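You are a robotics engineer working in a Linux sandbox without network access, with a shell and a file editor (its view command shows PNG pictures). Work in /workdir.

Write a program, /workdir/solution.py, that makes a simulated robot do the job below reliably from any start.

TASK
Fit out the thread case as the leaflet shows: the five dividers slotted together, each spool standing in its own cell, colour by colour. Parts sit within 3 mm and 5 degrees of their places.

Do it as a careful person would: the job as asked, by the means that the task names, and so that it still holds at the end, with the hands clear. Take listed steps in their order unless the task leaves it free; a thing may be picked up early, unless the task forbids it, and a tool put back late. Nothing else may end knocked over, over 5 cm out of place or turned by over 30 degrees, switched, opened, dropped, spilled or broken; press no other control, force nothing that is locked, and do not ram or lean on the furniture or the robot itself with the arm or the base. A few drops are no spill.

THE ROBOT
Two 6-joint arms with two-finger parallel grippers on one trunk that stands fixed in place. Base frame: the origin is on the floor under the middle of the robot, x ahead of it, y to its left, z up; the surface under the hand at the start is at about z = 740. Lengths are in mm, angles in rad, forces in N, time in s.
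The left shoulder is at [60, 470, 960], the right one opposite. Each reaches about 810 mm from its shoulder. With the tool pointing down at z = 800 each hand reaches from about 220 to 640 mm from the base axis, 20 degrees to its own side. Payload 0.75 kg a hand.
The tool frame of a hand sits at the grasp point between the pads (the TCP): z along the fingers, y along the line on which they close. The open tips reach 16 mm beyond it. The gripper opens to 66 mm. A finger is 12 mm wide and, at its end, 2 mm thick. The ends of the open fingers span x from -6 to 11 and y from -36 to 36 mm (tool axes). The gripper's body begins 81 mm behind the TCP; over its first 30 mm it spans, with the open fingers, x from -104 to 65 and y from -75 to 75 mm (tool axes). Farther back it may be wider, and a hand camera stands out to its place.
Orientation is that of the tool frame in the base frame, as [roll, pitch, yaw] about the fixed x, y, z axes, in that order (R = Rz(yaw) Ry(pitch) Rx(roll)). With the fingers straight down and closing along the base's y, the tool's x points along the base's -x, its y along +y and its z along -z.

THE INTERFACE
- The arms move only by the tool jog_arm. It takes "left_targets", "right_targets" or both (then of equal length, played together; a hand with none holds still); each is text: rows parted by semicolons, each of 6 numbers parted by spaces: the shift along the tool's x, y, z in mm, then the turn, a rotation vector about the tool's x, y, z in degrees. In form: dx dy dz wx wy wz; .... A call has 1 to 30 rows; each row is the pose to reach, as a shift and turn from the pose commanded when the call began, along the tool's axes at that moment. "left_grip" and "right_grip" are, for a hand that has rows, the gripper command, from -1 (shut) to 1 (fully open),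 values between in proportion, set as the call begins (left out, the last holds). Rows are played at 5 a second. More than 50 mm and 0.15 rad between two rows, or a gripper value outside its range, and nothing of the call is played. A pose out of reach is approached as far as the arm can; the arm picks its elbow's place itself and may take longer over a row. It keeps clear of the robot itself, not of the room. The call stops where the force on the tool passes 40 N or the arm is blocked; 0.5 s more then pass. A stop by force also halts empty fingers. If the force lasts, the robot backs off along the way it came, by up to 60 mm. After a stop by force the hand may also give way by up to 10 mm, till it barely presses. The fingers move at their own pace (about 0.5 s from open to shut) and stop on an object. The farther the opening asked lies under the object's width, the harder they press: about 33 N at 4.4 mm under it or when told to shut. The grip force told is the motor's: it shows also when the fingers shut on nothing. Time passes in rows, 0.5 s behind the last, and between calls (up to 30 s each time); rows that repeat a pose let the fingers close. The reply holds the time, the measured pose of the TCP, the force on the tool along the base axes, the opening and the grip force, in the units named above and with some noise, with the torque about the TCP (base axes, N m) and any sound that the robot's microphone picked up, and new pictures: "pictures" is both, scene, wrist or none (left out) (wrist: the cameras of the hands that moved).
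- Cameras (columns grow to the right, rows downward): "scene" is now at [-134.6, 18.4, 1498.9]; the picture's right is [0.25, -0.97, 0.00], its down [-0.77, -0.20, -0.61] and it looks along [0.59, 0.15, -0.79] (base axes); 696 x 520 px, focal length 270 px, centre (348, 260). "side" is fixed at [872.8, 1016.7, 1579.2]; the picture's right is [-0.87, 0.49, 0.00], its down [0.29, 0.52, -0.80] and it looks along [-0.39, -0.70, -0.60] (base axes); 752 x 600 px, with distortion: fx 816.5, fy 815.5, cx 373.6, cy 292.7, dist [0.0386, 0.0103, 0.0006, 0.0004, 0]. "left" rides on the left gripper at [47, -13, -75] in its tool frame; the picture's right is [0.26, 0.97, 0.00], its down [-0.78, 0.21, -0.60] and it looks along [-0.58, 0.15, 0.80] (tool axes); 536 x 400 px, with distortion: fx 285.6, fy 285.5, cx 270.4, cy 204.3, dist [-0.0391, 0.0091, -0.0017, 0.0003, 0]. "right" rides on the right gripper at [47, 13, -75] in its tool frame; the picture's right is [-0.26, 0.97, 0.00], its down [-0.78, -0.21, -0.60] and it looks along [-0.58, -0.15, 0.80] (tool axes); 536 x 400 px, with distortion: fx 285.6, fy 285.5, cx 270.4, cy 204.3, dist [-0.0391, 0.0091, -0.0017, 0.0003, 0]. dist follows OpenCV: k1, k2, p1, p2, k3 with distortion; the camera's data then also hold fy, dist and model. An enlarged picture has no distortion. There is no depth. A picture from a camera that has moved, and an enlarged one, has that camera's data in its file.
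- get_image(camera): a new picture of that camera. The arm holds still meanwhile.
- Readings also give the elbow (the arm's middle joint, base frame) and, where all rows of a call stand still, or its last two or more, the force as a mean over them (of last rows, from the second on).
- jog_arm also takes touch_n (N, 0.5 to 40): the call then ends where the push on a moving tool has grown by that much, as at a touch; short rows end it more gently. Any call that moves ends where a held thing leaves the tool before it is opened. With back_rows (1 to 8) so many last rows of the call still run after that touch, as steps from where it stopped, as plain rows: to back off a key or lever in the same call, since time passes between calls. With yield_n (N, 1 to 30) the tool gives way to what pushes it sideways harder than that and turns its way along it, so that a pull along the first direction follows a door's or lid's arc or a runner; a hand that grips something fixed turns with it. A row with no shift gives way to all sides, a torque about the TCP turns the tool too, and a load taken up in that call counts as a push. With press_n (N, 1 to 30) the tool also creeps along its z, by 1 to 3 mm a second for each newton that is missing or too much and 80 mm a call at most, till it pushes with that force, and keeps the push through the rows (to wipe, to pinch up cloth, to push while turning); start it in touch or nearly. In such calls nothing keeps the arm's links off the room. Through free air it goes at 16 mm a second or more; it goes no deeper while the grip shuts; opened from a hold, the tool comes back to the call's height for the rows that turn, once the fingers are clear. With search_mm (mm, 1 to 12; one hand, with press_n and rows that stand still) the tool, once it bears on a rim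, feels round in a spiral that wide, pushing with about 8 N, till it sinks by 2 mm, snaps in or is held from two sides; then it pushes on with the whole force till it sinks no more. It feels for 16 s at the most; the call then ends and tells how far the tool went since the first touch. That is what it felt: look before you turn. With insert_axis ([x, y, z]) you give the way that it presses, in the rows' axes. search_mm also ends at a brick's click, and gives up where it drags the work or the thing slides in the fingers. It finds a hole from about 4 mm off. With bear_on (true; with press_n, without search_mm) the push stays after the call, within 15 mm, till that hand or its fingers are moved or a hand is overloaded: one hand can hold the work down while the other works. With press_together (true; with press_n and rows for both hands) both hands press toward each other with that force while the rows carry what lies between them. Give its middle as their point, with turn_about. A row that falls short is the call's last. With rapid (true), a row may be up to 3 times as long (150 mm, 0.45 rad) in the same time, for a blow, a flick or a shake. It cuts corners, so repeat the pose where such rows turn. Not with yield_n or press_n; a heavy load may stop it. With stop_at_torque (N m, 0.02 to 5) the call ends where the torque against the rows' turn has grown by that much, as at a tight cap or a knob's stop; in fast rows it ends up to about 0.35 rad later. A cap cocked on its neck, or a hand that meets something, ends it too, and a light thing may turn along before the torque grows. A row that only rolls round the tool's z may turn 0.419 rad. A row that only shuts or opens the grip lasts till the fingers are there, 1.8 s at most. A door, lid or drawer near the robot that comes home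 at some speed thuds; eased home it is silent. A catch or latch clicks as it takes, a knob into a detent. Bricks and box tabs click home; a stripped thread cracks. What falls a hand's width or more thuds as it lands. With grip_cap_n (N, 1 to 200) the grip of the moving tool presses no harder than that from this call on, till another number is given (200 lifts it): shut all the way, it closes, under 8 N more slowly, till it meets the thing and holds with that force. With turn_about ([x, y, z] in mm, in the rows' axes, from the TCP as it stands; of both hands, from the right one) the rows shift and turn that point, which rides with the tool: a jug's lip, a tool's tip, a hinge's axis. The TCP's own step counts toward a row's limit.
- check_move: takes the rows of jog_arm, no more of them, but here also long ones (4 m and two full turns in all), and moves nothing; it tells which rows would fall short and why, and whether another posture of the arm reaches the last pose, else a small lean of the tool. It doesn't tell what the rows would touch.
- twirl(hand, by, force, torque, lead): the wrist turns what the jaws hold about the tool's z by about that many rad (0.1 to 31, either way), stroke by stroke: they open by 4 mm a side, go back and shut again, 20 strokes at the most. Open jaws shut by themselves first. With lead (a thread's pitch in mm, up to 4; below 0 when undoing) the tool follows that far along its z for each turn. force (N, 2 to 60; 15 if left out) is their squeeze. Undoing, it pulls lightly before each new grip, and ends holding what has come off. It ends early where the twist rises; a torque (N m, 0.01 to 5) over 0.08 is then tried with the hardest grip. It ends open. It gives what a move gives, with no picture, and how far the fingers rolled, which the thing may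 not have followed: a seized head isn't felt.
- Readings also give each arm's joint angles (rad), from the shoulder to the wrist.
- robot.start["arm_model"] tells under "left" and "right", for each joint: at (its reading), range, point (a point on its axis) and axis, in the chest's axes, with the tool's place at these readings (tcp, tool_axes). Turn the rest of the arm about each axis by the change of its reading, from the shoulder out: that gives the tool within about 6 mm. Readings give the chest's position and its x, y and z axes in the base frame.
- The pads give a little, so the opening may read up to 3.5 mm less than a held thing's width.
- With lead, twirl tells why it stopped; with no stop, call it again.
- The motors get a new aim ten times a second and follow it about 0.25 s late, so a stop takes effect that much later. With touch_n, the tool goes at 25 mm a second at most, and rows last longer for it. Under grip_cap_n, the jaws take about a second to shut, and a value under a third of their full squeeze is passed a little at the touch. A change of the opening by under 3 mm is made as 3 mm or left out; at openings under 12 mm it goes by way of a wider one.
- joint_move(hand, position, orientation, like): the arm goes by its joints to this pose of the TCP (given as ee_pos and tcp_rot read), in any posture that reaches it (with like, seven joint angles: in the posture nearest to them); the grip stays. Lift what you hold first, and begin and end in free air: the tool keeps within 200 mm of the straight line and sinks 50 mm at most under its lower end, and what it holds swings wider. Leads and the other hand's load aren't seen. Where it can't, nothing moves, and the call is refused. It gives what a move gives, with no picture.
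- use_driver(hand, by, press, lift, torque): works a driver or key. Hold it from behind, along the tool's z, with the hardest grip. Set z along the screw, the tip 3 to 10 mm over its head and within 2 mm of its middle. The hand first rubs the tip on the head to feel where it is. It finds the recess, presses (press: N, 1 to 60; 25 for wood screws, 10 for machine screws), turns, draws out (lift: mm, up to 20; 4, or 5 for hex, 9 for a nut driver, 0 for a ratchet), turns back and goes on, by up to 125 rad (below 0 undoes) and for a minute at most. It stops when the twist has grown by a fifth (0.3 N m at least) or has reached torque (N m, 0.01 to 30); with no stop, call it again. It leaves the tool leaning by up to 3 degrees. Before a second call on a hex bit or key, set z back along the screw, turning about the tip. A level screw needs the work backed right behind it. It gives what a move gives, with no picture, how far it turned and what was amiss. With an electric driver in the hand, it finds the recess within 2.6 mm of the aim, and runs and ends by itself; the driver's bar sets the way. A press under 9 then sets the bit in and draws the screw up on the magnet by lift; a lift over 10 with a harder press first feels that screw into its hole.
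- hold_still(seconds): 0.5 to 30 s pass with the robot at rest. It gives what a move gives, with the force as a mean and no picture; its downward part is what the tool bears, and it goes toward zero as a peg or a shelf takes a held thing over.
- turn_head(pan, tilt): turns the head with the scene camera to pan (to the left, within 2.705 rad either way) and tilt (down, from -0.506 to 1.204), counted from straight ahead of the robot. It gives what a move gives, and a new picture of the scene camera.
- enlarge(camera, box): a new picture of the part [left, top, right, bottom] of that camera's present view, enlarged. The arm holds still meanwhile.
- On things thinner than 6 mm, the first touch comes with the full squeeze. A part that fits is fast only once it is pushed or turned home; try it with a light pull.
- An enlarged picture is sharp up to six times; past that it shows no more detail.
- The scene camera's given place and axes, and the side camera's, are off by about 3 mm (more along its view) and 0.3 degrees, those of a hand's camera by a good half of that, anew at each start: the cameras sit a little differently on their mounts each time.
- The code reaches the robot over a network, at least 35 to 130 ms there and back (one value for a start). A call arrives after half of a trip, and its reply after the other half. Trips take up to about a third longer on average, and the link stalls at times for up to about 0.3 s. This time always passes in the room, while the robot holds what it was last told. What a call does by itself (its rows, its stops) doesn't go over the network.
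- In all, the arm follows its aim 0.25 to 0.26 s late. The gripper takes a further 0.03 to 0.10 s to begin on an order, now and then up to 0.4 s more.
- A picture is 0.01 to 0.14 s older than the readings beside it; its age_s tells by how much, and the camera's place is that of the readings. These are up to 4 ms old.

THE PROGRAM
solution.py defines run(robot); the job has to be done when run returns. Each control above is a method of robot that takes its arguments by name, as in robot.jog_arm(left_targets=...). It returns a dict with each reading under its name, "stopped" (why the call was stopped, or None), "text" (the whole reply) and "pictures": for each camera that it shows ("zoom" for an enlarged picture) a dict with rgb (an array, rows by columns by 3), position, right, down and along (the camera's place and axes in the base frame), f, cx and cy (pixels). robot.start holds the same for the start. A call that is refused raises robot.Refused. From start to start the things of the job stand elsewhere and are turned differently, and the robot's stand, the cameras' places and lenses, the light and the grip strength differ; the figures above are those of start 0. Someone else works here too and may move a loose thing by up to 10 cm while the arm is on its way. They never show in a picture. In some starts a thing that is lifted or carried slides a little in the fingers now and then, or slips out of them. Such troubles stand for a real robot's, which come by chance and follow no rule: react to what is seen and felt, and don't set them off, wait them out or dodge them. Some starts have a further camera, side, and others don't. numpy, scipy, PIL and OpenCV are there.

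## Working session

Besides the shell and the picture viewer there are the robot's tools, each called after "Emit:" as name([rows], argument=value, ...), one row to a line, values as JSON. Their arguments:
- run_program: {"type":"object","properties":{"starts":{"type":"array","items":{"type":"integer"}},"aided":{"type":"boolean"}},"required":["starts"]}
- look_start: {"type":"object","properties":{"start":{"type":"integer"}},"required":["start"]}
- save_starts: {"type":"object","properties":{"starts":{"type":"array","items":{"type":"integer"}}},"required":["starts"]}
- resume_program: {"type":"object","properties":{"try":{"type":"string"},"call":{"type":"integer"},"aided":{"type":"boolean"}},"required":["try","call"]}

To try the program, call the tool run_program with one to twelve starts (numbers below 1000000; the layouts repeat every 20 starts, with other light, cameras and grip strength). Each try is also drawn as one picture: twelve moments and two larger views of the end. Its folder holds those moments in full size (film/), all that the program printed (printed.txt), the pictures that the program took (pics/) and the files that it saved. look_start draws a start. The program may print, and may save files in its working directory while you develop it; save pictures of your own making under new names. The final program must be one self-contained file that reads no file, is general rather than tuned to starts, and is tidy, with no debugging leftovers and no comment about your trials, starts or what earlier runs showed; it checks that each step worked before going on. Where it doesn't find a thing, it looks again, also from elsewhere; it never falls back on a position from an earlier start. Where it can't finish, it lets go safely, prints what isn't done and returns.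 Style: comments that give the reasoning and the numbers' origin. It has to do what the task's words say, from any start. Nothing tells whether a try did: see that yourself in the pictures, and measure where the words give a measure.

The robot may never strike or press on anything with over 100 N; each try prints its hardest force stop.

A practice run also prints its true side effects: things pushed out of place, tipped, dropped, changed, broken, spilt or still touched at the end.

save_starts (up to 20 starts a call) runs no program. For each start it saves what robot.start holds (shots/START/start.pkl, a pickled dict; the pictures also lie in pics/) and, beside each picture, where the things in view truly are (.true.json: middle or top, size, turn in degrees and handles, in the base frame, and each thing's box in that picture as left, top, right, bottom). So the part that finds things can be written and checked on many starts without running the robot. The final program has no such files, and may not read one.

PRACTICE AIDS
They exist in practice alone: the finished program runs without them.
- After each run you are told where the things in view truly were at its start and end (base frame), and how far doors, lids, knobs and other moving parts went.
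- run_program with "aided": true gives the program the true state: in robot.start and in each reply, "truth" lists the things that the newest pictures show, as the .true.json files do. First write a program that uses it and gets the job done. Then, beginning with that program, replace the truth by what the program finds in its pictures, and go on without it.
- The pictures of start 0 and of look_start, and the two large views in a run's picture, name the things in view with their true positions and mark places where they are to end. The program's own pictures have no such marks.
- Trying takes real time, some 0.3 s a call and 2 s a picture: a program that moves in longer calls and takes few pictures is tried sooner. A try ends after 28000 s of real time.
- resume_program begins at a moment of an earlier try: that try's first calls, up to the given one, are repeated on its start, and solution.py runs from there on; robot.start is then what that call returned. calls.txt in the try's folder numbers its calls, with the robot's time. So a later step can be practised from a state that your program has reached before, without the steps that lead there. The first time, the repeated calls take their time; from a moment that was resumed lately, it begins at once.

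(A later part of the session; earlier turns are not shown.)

```bash
cd /workdir; cat src/c_fit.py src/c_gfind.py
```

```text
# ---------------------------------------------------------------------------------------------
# Measuring: the parts' edges are drawn into the pictures and moved until they meet the real ones.
# ---------------------------------------------------------------------------------------------

def tones(rgb):
    r, g, b = np.moveaxis(np.log(rgb + np.float32(6)), -1, 0)     # 6: above the cameras' grain
    return np.stack([(r + g + b) / 3, r - g, g - b], -1)


def likeness(tone, stuff):
    """0..1: how well tones pass for that stuff; long-tailed, since shadows are tinted."""
    expected = TONE[stuff]
    off = tone - expected
    # The 6 that is added before the log makes a colour paler in deep shade.
    pale = (1 - 6 * np.exp(-tone[..., :1])) / (1 - 6 * np.exp(-expected[..., :1]))
    off[..., 1:] += expected[..., 1:] * (1 - pale)
    off[..., 0] = np.maximum(off[..., 0], 0.5 * off[..., 0] - 0.3)     # shade can be deep
    return (1 + ((off / TONE_SPREAD[stuff]) ** 2).sum(-1) / 8) ** -3


class Picture:
    def __init__(self, data, balance=1.0):
        self.rgb = np.asarray(data["rgb"], np.float32) * np.float32(balance)
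        self.size = np.array(self.rgb.shape[1::-1])
        self.focal = np.array([data["f"], data.get("fy", data["f"])])
        self.centre = np.array([data["cx"], data["cy"]]) - 0.5     # the data count from a corner
        self.dist = np.array(data.get("dist", np.zeros(5)), float)
        u, _, v = np.linalg.svd(np.c_[data["right"], data["down"], data["along"]])
        self.pose = frame(u @ v, data["position"])
        self.hidden = np.zeros(self.rgb.shape[:2], np.uint8)      # where the robot is in the way

    def project(self, points):
        """The pixels of points in the base frame, and their depths."""
        local = (np.atleast_2d(points) - self.pose[:3, 3]) @ self.pose[:3, :3]
        x, y = (local[:, :2] / np.maximum(local[:, 2:], 1)).T
        k1, k2, p1, p2, k3 = self.dist
        r2 = np.minimum(x * x + y * y, 2)
        gain = 1 + r2 * (k1 + r2 * (k2 + r2 * k3)) + 2 * np.clip(p1 * y + p2 * x, -0.01, 0.01)
        return np.c_[x * gain + p2 * r2, y * gain + p1 * r2] * self.focal + self.centre, local[:, 2]

    def rays(self, pixels):
        flat = (np.reshape(pixels, (-1, 1, 2)) - self.centre) / self.focal
        flat = cv2.undistortPoints(flat, np.eye(3), self.dist)[:, 0]
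        return unit(np.c_[flat, np.ones(len(flat))]) @ self.pose[:3, :3].T

    def shows(self, pixels):
        cell = np.clip(np.round(pixels), 0, self.size - 1).astype(int)
        inside = ((pixels > 1) & (pixels < self.size - 2)).all(-1)
        return inside & (self.hidden[cell[..., 1], cell[..., 0]] == 0)

    def colours(self, pixels):
        return cv2.remap(self.rgb, pixels.astype(np.float32), None, cv2.INTER_LINEAR,
                         borderMode=cv2.BORDER_REPLICATE)

    def balance(self):
        """The gains that take out the camera's cast, by giving the table its known tone."""
        tone = tones(cv2.blur(self.rgb, (5, 5))[self.hidden == 0]) - TONE[STUFF["table"]]
        table = tone[(abs(tone) < (0.5, 0.14, 0.14)).all(1)]
        light, red, yellow = np.median(table, 0) if len(table) > 5000 else (0, 0, 0)
        return np.exp(-np.array([red, 0, -yellow]) + (red - yellow) / 3 - light)

    def hide(self, corners):
        """Leave out what lies behind the convex hull of these points."""
        pixels, depth = self.project(corners)
        if (depth > 1).sum() > 2:
            hull = cv2.convexHull(np.clip(pixels[depth > 1], -9000, 9000).astype(np.int32))
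            cv2.fillConvexPoly(self.hidden, hull, 1)


def cast(bodies, eye, rays):
    """What each ray meets first: distance, stuff, and a number for the face (-1: the table)."""
    distance = np.full(len(rays), np.inf)
    stuff, face = np.full(len(rays), STUFF["table"]), np.full(len(rays), -1)
    for number, body in enumerate(bodies):
        middle = body.middle - eye
        near = np.flatnonzero(middle @ middle - (rays @ middle) ** 2 < body.shape.radius ** 2)
        if len(near):
            hit = body.shape.cast(carry(inv(body.pose), eye), rays[near] @ body.pose[:3, :3])
            first = hit[0] < distance[near]
            near = near[first]
            distance[near], stuff[near] = hit[0][first], hit[1][first]
            face[near] = hit[2][first] + 100 * number
    return distance, stuff, face


class Edges:
    """Points on the edges of a body that a picture should show, each with the places across
    the edge where the picture has a step between the two colours that are to be expected."""

    CHOICES = 4

    def __init__(self, picture, body, bodies, reach, spacing):
        self.picture, self.body = picture, body
        self.count = 0
        eye = picture.pose[:3, 3]
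        step = spacing * max(norm(body.middle - eye) - body.shape.radius / 2, 70) / picture.focal[0]
        local, ways = body.shape.outline(carry(inv(body.pose), eye), step)
        points = carry(body.pose, local)
        pixels, depth = picture.project(points)
        keep = np.flatnonzero(picture.shows(pixels) & (depth > 30))
        sight = points[keep] - eye
        keep = keep[cast(bodies, eye, unit(sight))[0] > norm(sight, axis=1) - 1]
        if not len(keep):
            return
        along = picture.project(carry(body.pose, local[keep] + 0.1 * ways[keep]))[0] - pixels[keep]
        across = unit(along)[:, ::-1] * (1, -1)
        # Edges seen end on, or shared by two boxes, would count many times over.
        slant = np.round(heading(across.T) / (np.pi / 4)).astype(int) % 4
        cell = (pixels[keep] / (0.7 * spacing)).astype(int)
        sides = pixels[keep, None] + across[:, None] * np.array([-2.5, -0.4, 0.4, 2.5])[:, None]
        _, stuff, face = (a.reshape(-1, 4) for a in cast(bodies, eye, picture.rays(sides)))
        crease = stuff[:, 1] == stuff[:, 2]
        good = (stuff[:, 0] == stuff[:, 1]) & (stuff[:, 2] == stuff[:, 3])
        good &= ~crease | ((face[:, 1] != face[:, 2]) & (face[:, 0] == face[:, 1])
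                           & (face[:, 2] == face[:, 3]) & (reach < 2))
        good &= (stuff != STUFF["brass"]).all(1) & picture.shows(sides).all(1)
        good = np.flatnonzero(good)
        good = good[np.unique(((cell[:, 0] * 1000 + cell[:, 1]) * 4 + slant)[good], return_index=True)[1]]
        keep, self.count = keep[good], len(good)
        if self.count:
            self.local, self.pixels, self.across = local[keep], pixels[keep], across[good]
            self.crease = crease[good]
            self.reach = np.clip(reach * picture.focal[0] / depth[keep], 2.5, 90)
            self.search(stuff[good, 1, None], stuff[good, 2, None])

    def search(self, before, behind):
        half = int(self.reach.max()) + 4
        offsets = np.arange(-half, half + 1)
        line = self.pixels[:, None] + self.across[:, None] * offsets[:, None]
        aside = self.across[:, None, ::-1] * (1.2, -1.2)
        rgb = sum(self.picture.colours(line + k * aside) for k in (-1, 0, 1)) / 3
        self.faint = self.crease | (rgb[:, half - 3:half + 4].mean(2).max(1) < 28)
        slope = norm(rgb[:, 2:] - rgb[:, :-2], axis=2)
        left, mid, right = slope[:, :-2], slope[:, 1:-1], slope[:, 2:]
        seen = self.picture.shows(line)
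        peak = (mid >= left) & (mid > right) & (mid > 2 + 0.01 * rgb[:, 2:-2].sum(2)) & seen[:, :-4] & seen[:, 4:]
        row, at = np.nonzero(peak & (abs(offsets[2:-2]) <= self.reach[:, None]))
        # The colours are taken 2 and 4 pixels off, since some cameras draw a rim round each edge.
        a, b = (tones(rgb[row, np.clip(at + 2 + np.c_[[2, 4]] * side, 0, 2 * half)]) for side in (-1, 1))
        before, behind = before[row, 0], behind[row, 0]
        a_fits, b_fits = likeness(a, before), likeness(b, behind)
        # A shadow's edge has the same stuff on both sides, and a wrong edge has them swapped.
        rivals = (a_fits + likeness(a, behind)) * (b_fits + likeness(b, before))
        score = np.where(before == behind, 0.5, a_fits * b_fits / rivals) * (a_fits * b_fits) ** 0.25
        weight = np.zeros(mid.shape)
        weight[row, at] = score.max(0) * (1 - np.exp(-((a - b)[0] ** 2).sum(1) / 0.2 ** 2))
        place = offsets[2:-2] + 0.5 * (right - left) / np.maximum(2 * mid - left - right, 1e-3)
        best = np.argsort(-weight, axis=1)[:, :self.CHOICES]
        self.weight = np.take_along_axis(weight, best, 1)
        self.place = np.where(self.weight > 0, np.take_along_axis(place, best, 1), 0)

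    def slopes(self, freedoms):
        """How many pixels each point moves across its edge for a unit of each freedom."""
        points = carry(self.body.pose, self.local)
        here = self.picture.project(points)[0]
        pull = np.stack([((self.picture.project(points + 0.01 * axis)[0] - here)
                          * self.across).sum(1) / 0.01 for axis in (X, Y, Z)], 1)
        return np.hstack([((self.body in f.things) - (self.picture in f.things))
                          * np.c_[pull, np.cross(points - f.about, pull)] @ f.basis
                          for f in freedoms])


class Freedom:
    """Bodies and pictures that may move as one. Each column of basis is a twist about a point,
    by one standard deviation."""

    def __init__(self, things, about, basis):
        self.things, self.about, self.basis = things, np.array(about), basis
        self.moved, self.spread = np.zeros(6), None     # a fit's twist and its covariance


def leeway(things, mm, degrees, axes=np.eye(3)):
    """A freedom of so many mm along and degrees about axes through the first thing's origin."""
    spread = np.r_[np.broadcast_to(mm, 3), np.broadcast_to(degrees, 3) * DEG]
    return Freedom(things, things[0].pose[:3, 3], (np.kron(np.eye(2), axes) * spread)[:, spread > 0])


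def sliding(things, mm, degrees):
    return leeway(things, (mm, mm, 0), (0, 0, degrees))


class Fit:
    """Moves things within their freedoms until the bodies' edges lie on those in the pictures.
    looks pairs each picture with the bodies to look for in it; bodies are all that may be in
    the way or behind; reach is how far (mm) an edge may be from where it is expected."""

    def __init__(self, looks, bodies, freedoms, reach, guesses=1):
        sizes = [f.basis.shape[1] for f in freedoms]
        parts = [slice(end - size, end) for size, end in zip(sizes, np.cumsum(sizes))]
        self.moved, self.edges = np.zeros(sum(sizes)), []
        spread = np.eye(sum(sizes))
        reaches = [reach / 2.5 ** k for k in range(6) if reach / 2.5 ** k > 1.5] + [1.0]
        for reach in reaches:
            spacing = 9 if reach > 4 else 5
            self.edges = [edges for picture, wanted in looks for body in wanted
                          if (edges := Edges(picture, body, bodies, reach, spacing)).count]
            if not self.edges:
                break
            step, spread = self.solve(freedoms, guesses if reach == reaches[0] else 1)
            self.moved += step
            for freedom, part in zip(freedoms, parts):
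                twist = freedom.basis @ step[part]
                for thing in freedom.things:
                    thing.pose = twisted(thing.pose, twist, freedom.about)
                freedom.about += twist[:3]
                freedom.moved += twist
        for freedom, part in zip(freedoms, parts):
            freedom.spread = freedom.basis @ spread[part, part] @ freedom.basis.T

    def solve(self, freedoms, guesses):
        """Weighted least squares with soft matches that are drawn in step by step."""
        slopes = np.vstack([edges.slopes(freedoms) for edges in self.edges])
        place, weight, reach = (np.concatenate([getattr(edges, name) for edges in self.edges])
                                for name in ("place", "weight", "reach"))
        size = slopes.shape[1]

        def match(step, blur):
            share = weight * np.exp(-0.5 * ((place - (slopes @ step)[:, None]) / blur[:, None]) ** 2)
            total = share.sum(1)
            return (share * place).sum(1) / (total + 1e-12), total / (total + 0.08)

        starts = np.random.default_rng(0).normal(size=(guesses, size))
        starts *= 0.4 / np.sqrt(((slopes @ starts.T / reach[:, None]) ** 2).mean() + 0.16)
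        starts[0] = 0
        found = []
        for step in starts:
            for part in (0.5, 0.35, 0.25, 0.2, 0.15, 0.12, 0.1, 0.1)[2 * bool(step.any()):]:
                blur = np.maximum(reach * part, 0.7)
                aim, trust = match(step, blur)
                # Neighbouring points share their errors: about six count as one.
                rows = slopes.T * (trust / (6 * blur ** 2))
                spread = inv(rows @ slopes + np.eye(size))
                step = spread @ (rows @ aim - self.moved)
            found.append((trust.sum() - ((self.moved + step) ** 2).sum(), step, spread, trust))
        _, step, spread, trust = max(found, key=by_score)
        ends = np.cumsum([edges.count for edges in self.edges])
        for edges, part in zip(self.edges, np.split(trust, ends)):
            edges.met = part > 0.4
        return step, spread

    def support(self, body=None, picture=None, credit=0):
        """The share of the expected outline that was found, and the number of points found. With
        a credit of some points, what is all but hidden passes for found."""
        met = [edges.met[edges.met & ~edges.crease | ~edges.faint] for edges in self.edges
               if body in (None, edges.body) and picture in (None, edges.picture)]
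        met = np.concatenate(met + [[]])
        return (met.sum() + credit) / (len(met) + credit + 3), int(met.sum())


# ---------------------------------------------------------------------------------------------
# Finding: where would a part explain the colours that the known things leave unexplained?
# ---------------------------------------------------------------------------------------------

class TopView:
    """Pictures from one camera, laid out on the plane of the table in steps of so many mm."""

    def __init__(self, pictures, step):
        self.eye, self.step = pictures[0].pose[:3, 3], step
        self.points = self.grid(np.arange(60, 1400, step), np.arange(-900, 900, step)) + Z * TABLE
        size = self.points.shape[:2]
        self.tone, self.rough = np.full(size + (3,), 4, np.float32), np.zeros(size, np.float32)
        self.seen = np.zeros(size, bool)
        for picture in pictures:
            pixels, depth = picture.project(self.points.reshape(-1, 3))
            pixels = np.clip(pixels, -9, 9000).reshape(*size, 2).astype(np.float32)
            shown = picture.shows(pixels) & (depth.reshape(size) > 30)
            tone = tones(cv2.GaussianBlur(picture.rgb, None, 1))
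            grain = abs(tone[..., 0] - cv2.GaussianBlur(tone[..., 0], None, 2.5))
            rough = cv2.GaussianBlur(grain, None, 2) / np.median(grain)
            for layer, image in ((self.tone, tone), (self.rough, rough)):
                layer[shown] = cv2.remap(image, pixels, None, cv2.INTER_LINEAR)[shown]
            self.seen |= shown

    @staticmethod
    def grid(xs, ys):
        return np.stack(np.meshgrid(xs, ys, 0.0, indexing="ij"), -1)[:, :, 0]

    def table(self):
        """The table top: the rectangle round all large, light patches of hardly any colour."""
        light, red, yellow = np.moveaxis(self.tone, -1, 0)
        like = self.seen & (light > 4.0) & (abs(red) < 0.15) & (yellow < 0.33)
        # The deck can shine as brightly, so the strip that it hides is left out, and 12 mm more.
        like[np.isfinite(cast([DECK], self.eye, unit(self.points[:, 0] * (X + Z) - 12 * X - self.eye))[0])] = 0
        like = cv2.morphologyEx(np.uint8(like & (self.points[..., 0] < 1000)), cv2.MORPH_OPEN, None)
        _, patch, figures, _ = cv2.connectedComponentsWithStats(like)
        large = (figures[:, cv2.CC_STAT_AREA] * self.step ** 2 > 250 ** 2)[patch] & (like > 0)
        middle, (a, b), angle = cv2.minAreaRect(np.float32(self.points[large, :2]))
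        return Body("table", Boxes([("table", -a / 2, a / 2, -b / 2, b / 2, -900, 900)]),
                    shift(*middle, TABLE) @ turn(Z * angle * DEG))

    def guesses(self, shape, rests, known, table, count):
        """The likeliest poses of a shape: each is one of the rests, shifted over the table."""
        stuff = np.zeros(self.seen.shape, int)
        stuff[self.seen] = cast(known, self.eye, unit(self.points[self.seen] - self.eye))[1]
        floor = stuff == STUFF["beyond"]
        stuff[floor] = STUFF["table"]           # it goes on a little way where the deck hides it
        # Away from their edges the table and the board are smooth, unlike grey and white thread.
        smooth = sum(cv2.erode(np.uint8(stuff == STUFF[name]), np.ones((7, 7)))
                     for name in ("table", "board"))
        explained = likeness(self.tone, stuff) / (1 + smooth * (self.rough / 3) ** 4)
        beyond = table.distance(self.points.reshape(-1, 3)).reshape(stuff.shape)
        explained[np.isin(stuff, (STUFF["paper"], STUFF["ink"]))] = 1
        explained[floor] = np.clip(explained[floor] + 3 * likeness(self.tone[floor], STUFF["oak"]), 0.15, 1)
        half = int(1.3 * shape.radius / self.step) + 4          # room for its slanted outline
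        seen = self.seen & (stuff != STUFF["robot"])
        # A guess is rough, so the odds against it where it overlaps its surroundings are bounded.
        odds = {s: np.maximum((likeness(self.tone, s) + 0.1) / (explained + 0.1), 0.4)
                for s in set(shape.stuff)}
        gain = {s: np.pad(seen * np.log(odds[s]), 3 * half).astype(np.float32) for s in odds}
        around = self.grid(*[np.arange(-half, half + 1) * self.step] * 2).reshape(-1, 3)
        allowed = (beyond < 55) & (self.points[..., 0] < 860) & (abs(self.points[..., 1]) < 720)
        found, block = [], 32                   # within a block the shape looks about the same
        for i, j in itertools.product(*(range(k.min(), k.max(), block) for k in allowed.nonzero())):
            sites = self.points[i:i + block, j:j + block]
            site = sites[len(sites) // 2, sites.shape[1] // 2]
            for rest in rests if self.seen[i:i + block + half, j:j + block].any() else ():
                pose = shift(*site) @ rest
                sight = carry(pose, shape.middle) - self.eye
                off = np.round((self.eye + sight * (TABLE - self.eye[2]) / sight[2] - site) / self.step)
                rays = unit(site + off * self.step + around - self.eye)
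                stuff = cast([Body("", shape, pose)], self.eye, rays)[1].reshape(2 * half + 1, -1)
                a, b = np.clip(off[:2], -2 * half, 2 * half).astype(int) + (i, j) + 2 * half
                window = np.s_[a:a + len(sites) + 2 * half, b:b + sites.shape[1] + 2 * half]
                score = sum(cv2.matchTemplate(gain[s][window], np.float32(stuff == s), cv2.TM_CCORR)
                            for s in gain) * allowed[i:i + block, j:j + block]
                peaks = (score == cv2.dilate(score, np.ones((7, 7)))) & (score > 5)
                found += [(s, shift(*p) @ rest) for s, p in zip(score[peaks], sites[peaks])]
        best = []
        for _, pose in sorted(found, key=lambda guess: -guess[0]):
            middle = carry(pose, shape.middle)
            if sum(norm(carry(other, shape.middle) - middle) < 40 for other in best) < 3:
                best.append(pose)
            if len(best) == count:
                break
        return best
```

```bash
cd /workdir; cat src/d_arm.py src/f_moves.py
```

```text
# ---------------------------------------------------------------------------------------------
# The arms. They are soft and their readings are some degrees off, so each keeps two models: how
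# its joints trail their commands, and where the hand truly is at given readings.
# ---------------------------------------------------------------------------------------------

UPPER_ARM, FOREARM, HAND = np.array([59.55, 0, 300]), 300.0, 199.75      # from arm_model
OPEN = 66.0
TOUCHING = np.zeros(6)              # a push of no force
# Well inside the joints' ranges, and away from a straight elbow or wrist, where the least shift
# of the tool would swing the joints far.
LOWEST = np.array([-2.6, -1.50, 0.42, -1.50, 0.12, -2.92])
HIGHEST = np.array([2.6, 1.19, 3.02, 1.50, 2.10, 2.92])


def spin(axis, angles):
    """Rotation matrices about the y (1) or z (2) axis."""
    a, b = (axis + 1) % 3, (axis + 2) % 3
    rot = np.zeros(np.shape(angles) + (3, 3))
    rot[..., axis, axis] = 1
    rot[..., a, a] = rot[..., b, b] = np.cos(angles)
    rot[..., b, a], rot[..., a, b] = np.sin(angles), -np.sin(angles)
    return rot


def chain(q):
    """From the shoulder: the tool's pose, and for each joint its axis and a point on it."""
    swung = spin(2, q[0])
    bent = swung @ spin(1, q[1] + q[2])
    rolled = bent @ spin(2, q[3])
    tool = rolled @ spin(1, q[4]) @ spin(2, q[5])
    elbow = swung @ spin(1, q[1]) @ UPPER_ARM
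    wrist = elbow + FOREARM * bent[:, 2]
    axes = np.array([Z, swung[:, 1], swung[:, 1], bent[:, 2], rolled[:, 1], tool[:, 2]])
    return frame(tool, wrist + HAND * tool[:, 2]), axes, np.array([0 * Z] * 2 + [elbow] + [wrist] * 3)


def unchain(poses):
    """The joint angles, elbow up, for tool poses from the shoulder."""
    wrist = poses[..., :3, 3] - HAND * poses[..., :3, 2]
    span, upper = norm(wrist, axis=-1), norm(UPPER_ARM)
    drop = np.arccos(wrist[..., 2] / span)
    above, below = (np.arccos(np.clip((span ** 2 + a ** 2 - b ** 2) / (2 * span * a), -1, 1))
                    for a, b in ((upper, FOREARM), (FOREARM, upper)))
    swing = np.arctan2(wrist[..., 1], wrist[..., 0])
    shoulder = drop - above - np.arctan2(UPPER_ARM[0], UPPER_ARM[2])
    rest = spin(1, -drop - below) @ spin(2, -swing) @ poses[..., :3, :3]
    return np.stack([swing, shoulder, drop + below - shoulder,
                     np.arctan2(rest[..., 1, 2], rest[..., 0, 2]),
                     np.arccos(np.clip(rest[..., 2, 2], -1, 1)),
                     np.arctan2(rest[..., 2, 1], -rest[..., 2, 0])], -1)


def burden(q):
    """The torque (N m) of the arm's weight on each joint, for about a kilogram a link."""
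    upper, fore = np.sin(q[..., 1] + 0.2), np.sin(q[..., 1] + q[..., 2])
    steep = np.cos(q[..., 1] + q[..., 2])
    (c3, c4), (s3, s4) = (np.moveaxis(f(q[..., 3:5]), -1, 0) for f in (np.cos, np.sin))
    elbow = 5.6 * fore + 0.8 * (fore * c4 + steep * c3 * s4)
    return np.stack([0 * fore, 9.6 * upper + elbow, elbow, -0.8 * fore * s3 * s4,
                     0.8 * (steep * s4 + fore * c3 * c4), 0 * fore], -1)


def hand_pieces(side, width):
    """The hand as blocks of 2 x 2 x 2 corners in the tool frame, from the task and pictures."""
    lens = -13 if side == "left" else 13
    rings = [[(z, -x, x, s * width / 2, s * (width / 2 + thick)) for z, x, thick in pair]
             for s in (-1, 1)
             for pair in (((16, 5, 1.5), (0, 9, 7)), ((0, 9, 7), (-45, 20, 24)),
                          ((-45, 29, 25), (-81, 27, 42)))]
    rings += [[(z, *across) for z in depth] for depth, across in (
        ((-81, -105), (-28, 28, -75, 75)),                  # the fingers' rail
        ((-68, -95), (25, 65, lens - 15, lens + 15)),      # the camera
        ((-95, -142), (-114, -25, -25, 25)),               # the housing opposite
        ((-105, -230), (-30, 30, -35, 35)))]                # the wrist
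    return np.array([[[[(x, y, ring[0]) for y in ring[3:]] for x in ring[1:3]] for ring in pair]
                     for pair in rings], float)


@functools.cache
def hand_points(side, width):
    """Points all over the hand, closer together on the fingers."""
    points = []
    for piece in hand_pieces(side, width):
        gap = 6 if piece[..., 2].max() > -1 else 17
        shares = [np.linspace(0, 1, 2 + int(norm(np.diff(piece, axis=k), axis=-1).max() / gap))
                  for k in range(3)]
        block = np.einsum("ai,bj,ck,ijkx->abcx", *(np.c_[1 - s, s] for s in shares), piece)
        skin = np.ones(block.shape[:3], bool)
        skin[1:-1, 1:-1, 1:-1] = False
        points.append(block[skin])
    return np.vstack(points)


class Trouble(Exception):
    """A step did not work out, and the table has to be looked over before going on."""


class Arm:
    # What is unknown at first, as standard deviations: the joints' zeros, their give under the
    # burden, where the shoulder is, where the hand sits, and a rest that changes with posture.
    DOUBT = np.r_[0.02, 0.02, 0.03, 0.05, 0.05, 0.05, 0, 0.001, 0.001, 0.015, 0.015, 0,
                  [4] * 3, [0.005] * 3, [1] * 3, [0.003] * 3, [0.6] * 3, [0.003] * 3]
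    # A picture is a moment older than its readings, and the joints tremble by so much (rad).
    TREMBLE = np.array([0.0005, 0.0005, 0.0005, 0.002, 0.003, 0.002])
    STIFFNESS = np.array([80, 80, 80, 10, 10, 10])      # N m per rad, from the sag and the torques
    TRAIL = 0.022                   # rad; friction explains 0.016, so more is a touch or a lost aim

    def __init__(self, robot, side):
        self.robot, self.side, start = robot, side, robot.start
        self.shoulder = shift(*np.add(start["chest position"], start["arm_model"][side]["point"][1]))
        self.mount = inv(self.reported(start)) @ Picture(start["pictures"][side]).pose
        self.errors, self.doubt = np.zeros(len(self.DOUBT)), np.diag(self.DOUBT ** 2)
        self.sense = np.zeros(6)            # which way each joint last went, -1..1
        self.trail = np.zeros((2, 6))       # what lag() has been found to miss, going down and up
        self.aim = None                     # the pose last commanded, None where that isn't known
        self.anchored = False               # whether aim is known exactly
        self.push = TOUCHING
        self.held = self.hold = None        # the body in the hand, and its pose in the tool frame
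        self.grip = None                    # the opening that was read as it was taken
        self.q = self.goal = unchain(inv(self.shoulder) @ self.reported(start))
        self.rest = np.array([1.1 if side == "left" else -1.1, -0.2, 1.75, 0, 1.5, 0])
        self.read(start)

    def reported(self, reply):
        rot = Rotation.from_euler("xyz", reply[self.side + "_tcp_rot"]).as_matrix()
        return frame(rot, reply[self.side + "_ee_pos"])

    def read(self, reply):
        q = unchain(inv(self.shoulder) @ self.reported(reply))
        if reply[self.side + "_joint angles"][5] < 0:       # the same pose, wrist bent the other way
            q[3:] = wrapped(q[3] + np.pi), -q[4], wrapped(q[5] + np.pi)
        kept = np.r_[np.ones(24), np.full(6, np.exp(-norm(q - self.q) / 0.4))]
        self.errors *= kept
        self.doubt = self.doubt * np.outer(kept, kept) + np.diag((1 - kept ** 2) * self.DOUBT ** 2)
        self.q, self.width = q, reply[self.side + "_width"]
        self.update()

    def update(self):
        self.zero, self.give, root, tip, rest = self.errors.reshape(5, 6)
        self.root, self.tip = twisted(self.shoulder, root), twisted(np.eye(4), tip + rest)
        self.pose = self.pose_at(self.q)
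        if self.held:
            self.held.pose = self.pose @ self.hold

    def bend(self, q):
        return self.zero + self.give * burden(q)

    def pose_at(self, q):
        """Where the tool truly is when the joints read q."""
        return self.root @ chain(q + self.bend(q))[0] @ self.tip

    def angles_for(self, poses):
        true = unchain(inv(self.root) @ poses @ inv(self.tip))
        return true - self.bend(true)

    def strain(self, poses):
        """How awkward poses are: 0 at ease, 1 for each joint that is half way from there to its
        limit, and inf where too little is left for the corrections that follow from looking."""
        q = self.angles_for(poses)
        room = np.minimum((q - LOWEST) / (0.4, 0.2, 0.55, 1.0, 0.5, 0.6),
                          (HIGHEST - q) / (0.4, 0.12, 0.3, 1.0, 0.3, 0.6))
        return np.where(room.min(-1) > 0.12, (1 / np.clip(room, 0.12, 1) - 1).sum(-1), np.inf)

    def freedom(self, things):
        """The freedom of things that ride on the hand, and how the errors move the hand."""
        _, axes, points = chain(self.q + self.bend(self.q))
        reach = self.pose[:3, 3] - self.root[:3, 3]
        joints = np.vstack([np.cross(axes, reach - points).T, axes.T])
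        root = np.block([[np.eye(3), np.cross(np.eye(3), reach).T], [np.zeros((3, 3)), np.eye(3)]])
        tip = np.kron(np.eye(2), self.pose[:3, :3])
        slopes = np.hstack([joints, joints * burden(self.q), root, tip, tip])
        spread = slopes @ self.doubt @ slopes.T + joints * self.TREMBLE ** 2 @ joints.T
        return Freedom(things, self.pose[:3, 3], np.linalg.cholesky(spread)), slopes

    def learn(self, freedom, slopes):
        """A Kalman step from where a fit has found the hand."""
        before = freedom.basis @ freedom.basis.T
        gain = self.doubt @ slopes.T @ inv(before)
        self.errors += gain @ freedom.moved
        self.doubt -= gain @ (before - freedom.spread) @ gain.T
        self.update()

    def forget(self):
        """Allow for what has been learnt being partly wrong."""
        self.doubt = 0.95 * self.doubt + 0.05 * np.diag(self.DOUBT ** 2)

    def lag(self, q):
        """Reading less command (rad): sag, and friction against the way that each joint goes.
        The figures were measured by moving the joints to and fro."""
        weight = burden(q)
        sag = np.array([0, 4.6, 2, 0, 0, 0]) + weight * (0, 1.4, 1.4, 11, 11, 0)
        friction = np.array([3.5, 2, 3.5, 2.5, 2.5, 5]) + abs(weight) * (0, 0.9, 0.9, 0, 0, 0)
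        return ((sag - self.sense * friction) / 1000
                + self.trail.mean(0) + self.sense * (self.trail[1] - self.trail[0]) / 2)

    def follow(self, path, width=None, push=None, **options):
        """Lead the joints through these readings, five a second. push is the force and torque
        (N, N m) that the tool is to build up on what it touches, or None in free air; there, what
        the joints fall short by at the end is remembered and allowed for from then on."""
        if width is not None:
            options[self.side + "_grip"] = float(np.clip(width / (OPEN / 2) - 1, -1, 1))
        pushes = np.linspace(self.push, TOUCHING if push is None else push, len(path) + 1)[1:]
        for first in range(0, len(path), 30):
            if self.aim is None:
                self.aim, self.goal = self.shoulder @ chain(self.q - self.lag(self.q))[0], self.q
            rows = []
            for q, self.push in zip(path[first:first + 30], pushes[first:]):
                self.sense, self.goal = np.clip(self.sense + (q - self.goal) / 0.001, -1, 1), q
                tool, axes, points = chain(q)
                torque = np.cross(axes, tool[:3, 3] - points) @ self.push[:3] / 1000 + axes @ self.push[3:]
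                aim = self.shoulder @ chain(q - self.lag(q) + torque / self.STIFFNESS)[0]
                row = twist_to(inv(self.aim) @ aim, np.eye(4)) / (1, 1, 1, DEG, DEG, DEG)
                rows.append(" ".join(f"{number:.3f}" for number in row))
            reply = self.robot.jog_arm(**{self.side + "_targets": "; ".join(rows)}, **options)
            self.aim = aim
            self.read(reply)
            if reply["stopped"] or "out of reach" in reply["text"]:
                self.aim, self.goal, self.push, self.anchored = None, self.q, TOUCHING, False
            if reply["stopped"]:
                raise Trouble(f"the {self.side} arm was stopped ({reply['stopped']})")
        if push is None:
            share = 0.55 + 0.3 * np.outer((-1, 1), self.sense)
            self.trail = np.clip(self.trail + share * (self.q - self.goal), -self.TRAIL, self.TRAIL)
            self.anchored &= abs(self.trail).max() < self.TRAIL
        return reply

    def anchor(self):
        """Rows count from the pose last commanded, which no reading tells: command one outright."""
        self.sense[:], self.trail[:] = 0, 0
        aim = self.shoulder @ chain(self.q - self.lag(self.q))[0]
        angles = Rotation.from_matrix(aim[:3, :3]).as_euler("xyz")
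        with contextlib.suppress(self.robot.Refused):
            self.read(self.robot.joint_move(hand=self.side, position=aim[:3, 3].tolist(),
                                            orientation=angles.tolist()))
            self.aim, self.goal, self.anchored = aim, self.q, True

    def trace(self, poses, strict=True, **options):
        path = self.angles_for(np.array(poses))
        if strict and ((path < LOWEST) | (path > HIGHEST)).any():
            raise Trouble(f"the {self.side} arm cannot reach that far")
        return self.follow(np.clip(path, LOWEST, HIGHEST), **options)

    def line(self, pose, step=15.0, **options):
        """Go straight to a pose in steps of at most so many mm, slowing down towards it."""
        start = self.pose_at(self.goal)
        twist = twist_to(pose, start)
        count = 1 + int(1.6 * max(norm(twist[:3]) / step, norm(twist[3:]) / 0.09))
        shares = np.sin(np.linspace(0, np.pi / 2, count + 1)[1:])
        return self.trace([twisted(start, share * twist) for share in shares], **options)

    def settle(self, pose, within=1.0, tries=4, step=15.0):
        """Go to a pose, and go on correcting until the readings put the tool that near to it.
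        Friction leaves it up to 10 mm off; if it is more, something is in the way."""
        self.line(pose, step)
        for _ in range(tries):
            off = norm(twist_to(pose, self.pose) * (1, 1, 0.6, 60, 60, 60))
            if off < within:
                break
            if off > 13:
                raise Trouble(f"the {self.side} hand does not get where it is sent")
            self.goal = self.q
            self.trace([pose])


# ---------------------------------------------------------------------------------------------
# Moving about: choosing among poses of the hand, and getting there without touching anything.
# ---------------------------------------------------------------------------------------------

DOWN = turn(X * np.pi)              # fingers down, camera towards +x
GAPE = 18.0                         # how much wider than a part the fingers open to take it
CRAMPED = 30.0                      # the cost of a pose without room; an easy one costs about 1


def tilted(degrees):
    """A hand that points down and leans over to its camera's side."""
    return turn(Y * degrees * DEG) @ DOWN


def raised(tools, height):
    """Tool poses drawn up. The way stays in the plane between the fingers, and from low down
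    beside the deck it slants out from under that."""
    tools = np.array(tools)
    place, across = tools[..., :3, 3], tools[..., :3, 1]
    way = Z + 0.4 * X * ((place[..., :1] < 245) & (place[..., 2:] < TABLE + 33))
    place += height * unit(way - across * (way * across).sum(-1, keepdims=True))
    return tools


class Mover(Room):
    def clearance(self, arm, pose, width, ignore=(), load=None, limit=25.0):
        """The least distance, up to a limit, from the hand at a pose to anything else. load gives
        points in the tool frame that count as part of the hand."""
        points = hand_points(arm.side, round(width))
        points = carry(pose, points if load is None else np.vstack([points, load]))
        gap = min(limit, 2 * (points[:, 2].min() - TABLE) + 6)      # the table is known best
        for body in self.bodies:
            if body not in ignore and body is not arm.held:
                # The deck goes with the shoulder, wherever the cameras have found that to be.
                place = shift(*(arm.root - arm.shoulder)[:3, 3]) if body is DECK else body.pose
                local = (points - place[:3, 3]) @ place[:3, :3]
                local = local[(abs(local - body.shape.middle) < body.shape.half + gap).all(1)]
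                if len(local):
                    gap = min(gap, body.shape.distance(local).min() - 6 * (body is self.leaflet))
        return gap

    @staticmethod
    def effort(arm, poses, lift):
        """The strain of poses that are come at from lift mm above. A leaning hand counts as some
        strain too, since it sees less and gives way sideways as it bears down."""
        tilt = np.arccos(np.clip(-poses[..., 2, 2], -1, 1)) / DEG
        strain = np.maximum(arm.strain(poses), arm.strain(raised(poses, lift)))
        return np.where(tilt < 58, strain + (tilt / 30) ** 2, np.inf)

    def best(self, arm, poses, width, lift, ignore=(), extra=0.0):
        """The cost and number of the best of some poses, by effort and by room for the hand. Its
        blocks are some millimetres stouter than the rounded fingers, which is the last resort."""
        costs = self.effort(arm, poses, lift) + extra
        best = (np.inf, None)
        for number in np.argsort(costs):
            if costs[number] >= best[0]:
                break
            gap = min(self.clearance(arm, raised(poses[number], height), width, ignore, limit=12)
                      for height in (0, lift / 2, lift))
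            cost = costs[number] + (12 / gap - 1 if gap > 1 else CRAMPED + 10 * (1 - gap))
            if gap > -4.5 and cost < best[0]:
                best = (cost, number)
        return best

    def route(self, arm, goal, width):
        """Joint angles that lead to goal: straight, or else with the hand drawn up and back."""
        def aside(q, up, back):
            return arm.angles_for(shift(-back * np.cos(q[0]), -back * np.sin(q[0]), up) @ arm.pose_at(q))

        def spare(pose):
            """The room beyond what is wanted: 22 mm, or less near an end that has less."""
            wanted = min(22, *(room - 2 + norm((pose - end)[:3, 3]) / 4 for end, room in ends))
            return self.clearance(arm, pose, width, load=load) - wanted

        load = carry(arm.hold, arm.held.shape.outline(Z, 9)[0]) if arm.held else None
        ends = [(end, self.clearance(arm, end, width, load=load)) for end in map(arm.pose_at, (arm.goal, goal))]
        best = (-np.inf, None)
        for up, back in ((0, 0), (25, 10), (60, 30), (60, -40), (100, 90), (150, 60), (150, -60)):
            stops = np.array([arm.goal, aside(arm.goal, up, back), aside(goal, up, back), goal])
            stops[1:3] = np.clip(stops[1:3], LOWEST, HIGHEST)
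            fine = np.vstack([np.linspace(a, b, 20) for a, b in zip(stops, stops[1:])])
            poses = [arm.pose_at(q) for q in fine]
            # A row may be 50 mm and 0.15 rad; the allowance for friction needs some of that.
            steps = [twist_to(b, a) for a, b in zip(poses, poses[1:])]
            way = np.cumsum([0] + [max(norm(s[:3]) / 30, norm(s[3:]) / 0.1) + 1e-6 for s in steps])
            count = int(way[-1]) + 4
            pace = np.minimum(np.minimum(np.arange(count) + 1, count - np.arange(count)), 4)
            path = np.stack([np.interp(np.cumsum(pace) / pace.sum() * way[-1], way, joint)
                             for joint in fine.T], 1)
            best = max(best, (min(spare(arm.pose_at(q)) for q in path), path), key=by_score)
            if best[0] >= 0:
                break
        if best[0] < -12:
            raise Trouble(f"the {arm.side} arm has no clear way")
        return best[1]

    def travel(self, arm, goal, width=None):
        if not arm.anchored:
            arm.anchor()
        if norm(goal - arm.goal) > 0.01:
            arm.follow(self.route(arm, goal, max(arm.width, width or 0)), width)

    def park(self, arm):
        self.travel(arm, arm.rest, None if arm.held else OPEN)

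    def other(self, arm):
        return self.right if arm is self.left else self.left

    def go(self, arm, pose, width=None, alone=True):
        if alone:
            self.park(self.other(arm))
        self.travel(arm, arm.angles_for(pose), width)

    def view(self, arm, point, distance, aside=0.0):
        """Bring the open hand's camera to bear on a point, rolled about so far from straight."""
        sight = shift(*-carry(arm.mount, unit(np.array([0, -0.3, 1])) * distance))
        leans = (-30, -15, 0, 15, 30)
        poses = np.array([shift(*point) @ yaw @ tilted(t) @ sight
                          for t in leans for yaw in turns(15, stop=360)])
        extra = abs(arm.angles_for(poses)[:, 5] - aside) + np.repeat(leans, 24) / 30
        extra[(poses @ arm.mount)[:, 0, 3] < 230] = np.inf          # the deck would be in the way
        _, number = self.best(arm, poses, OPEN, -25, extra=extra)
        if number is not None:
            self.go(arm, poses[number], OPEN)
        return number is not None

    def acquaint(self, arm):
        """Before an arm first comes near anything, two looks from high up show its errors."""
        store = min(self.rack, self.board, key=lambda body: norm(body.middle - arm.root[:3, 3]))
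        for body, aside in ((self.case, 0.6), (store, -0.6)) if not arm.errors.any() else ():
            if self.view(arm, body.middle, 270, aside):
                self.look(arm, body)

    def spot(self, part, place, known):
        """Look for a part with a hand's camera at a place; tells whether it is surely found."""
        arm = self.nearest(place)
        self.acquaint(arm)
        if not self.view(arm, place, 250):
            return False
        part.pose = None
        pictures = self.look(arm, at=place)
        part.pose = known
        return self.find_part(part, pictures, TopView(pictures[:1], 3 if part in self.spools else 6))

    def search(self, part):
        """Find a part: where it seemed to be, then along the deck, which hides a strip of the table
        from the head, and then all over. What shows off to one side is then looked at squarely."""
        known, store = part.pose, self.board if part in self.spools else self.rack
        places = [] if known is None else [part.middle]
        places += [np.array([x, np.sign(store.middle[1]) * y, TABLE])
                   for x in (215, 400, 600) for y in (440, 200, -40, -280)]
        for place in places:
            sure = self.spot(part, place, known)
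            if part.pose is not None and norm((part.middle - place)[:2]) > 60:
                sure = self.spot(part, part.middle, part.pose)
            if sure:
                return
        part.pose = None
        raise Trouble(f"the {part.name} is not to be found")

    def take(self, arm, body, pose, thickness, lift, gape=GAPE):
        """Close the fingers, coming from above, on a body that is so thick between them."""
        grasp = inv(body.pose) @ pose
        self.go(arm, raised(pose, lift), thickness + gape, body.on not in self.arms)
        self.look(arm, body, wide=True)
        arm.settle(raised(body.pose @ grasp, 36), 2.5)
        self.look(arm, body)
        arm.settle(body.pose @ grasp, 1.6)
        arm.follow([arm.goal] * 3, width=0, push=TOUCHING)
        if abs(arm.width + 1.5 - thickness) > 2.4:          # the pads give by up to 3.5 mm
            raise Trouble(f"the fingers closed to {arm.width:.1f} mm on the {body.name}")

    def pick(self, arm, body, pose, thickness, lift, gape=GAPE):
        self.take(arm, body, pose, thickness, lift, gape)
        self.look(arm, body)            # while it still stands, its height is known exactly
        if body.on in self.arms:
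            self.let_go(body.on, GAPE, 60)
            self.park(self.other(arm))
        else:
            body.source = body.pose
        if body in self.dividers and arm.pose[:3, 0] @ body.pose[:3, 0] < 0:
            body.pose = body.pose @ HALF_TURN       # alike both ways: let +x be the camera's side
        arm.held, arm.hold, body.on = body, inv(arm.pose) @ body.pose, arm
        arm.grip, body.missed = arm.width, 0
        arm.line(raised(arm.pose_at(arm.goal), lift), strict=False)

    def let_go(self, arm, gape, lift):
        """Open the fingers by so much and draw them straight up."""
        if arm.held:
            arm.held.on, arm.held = self.ground(arm.held.middle), None
        arm.follow([arm.goal] * 2, width=arm.width + gape, push=TOUCHING)
        arm.line(raised(arm.pose_at(arm.goal), lift), strict=False)
```

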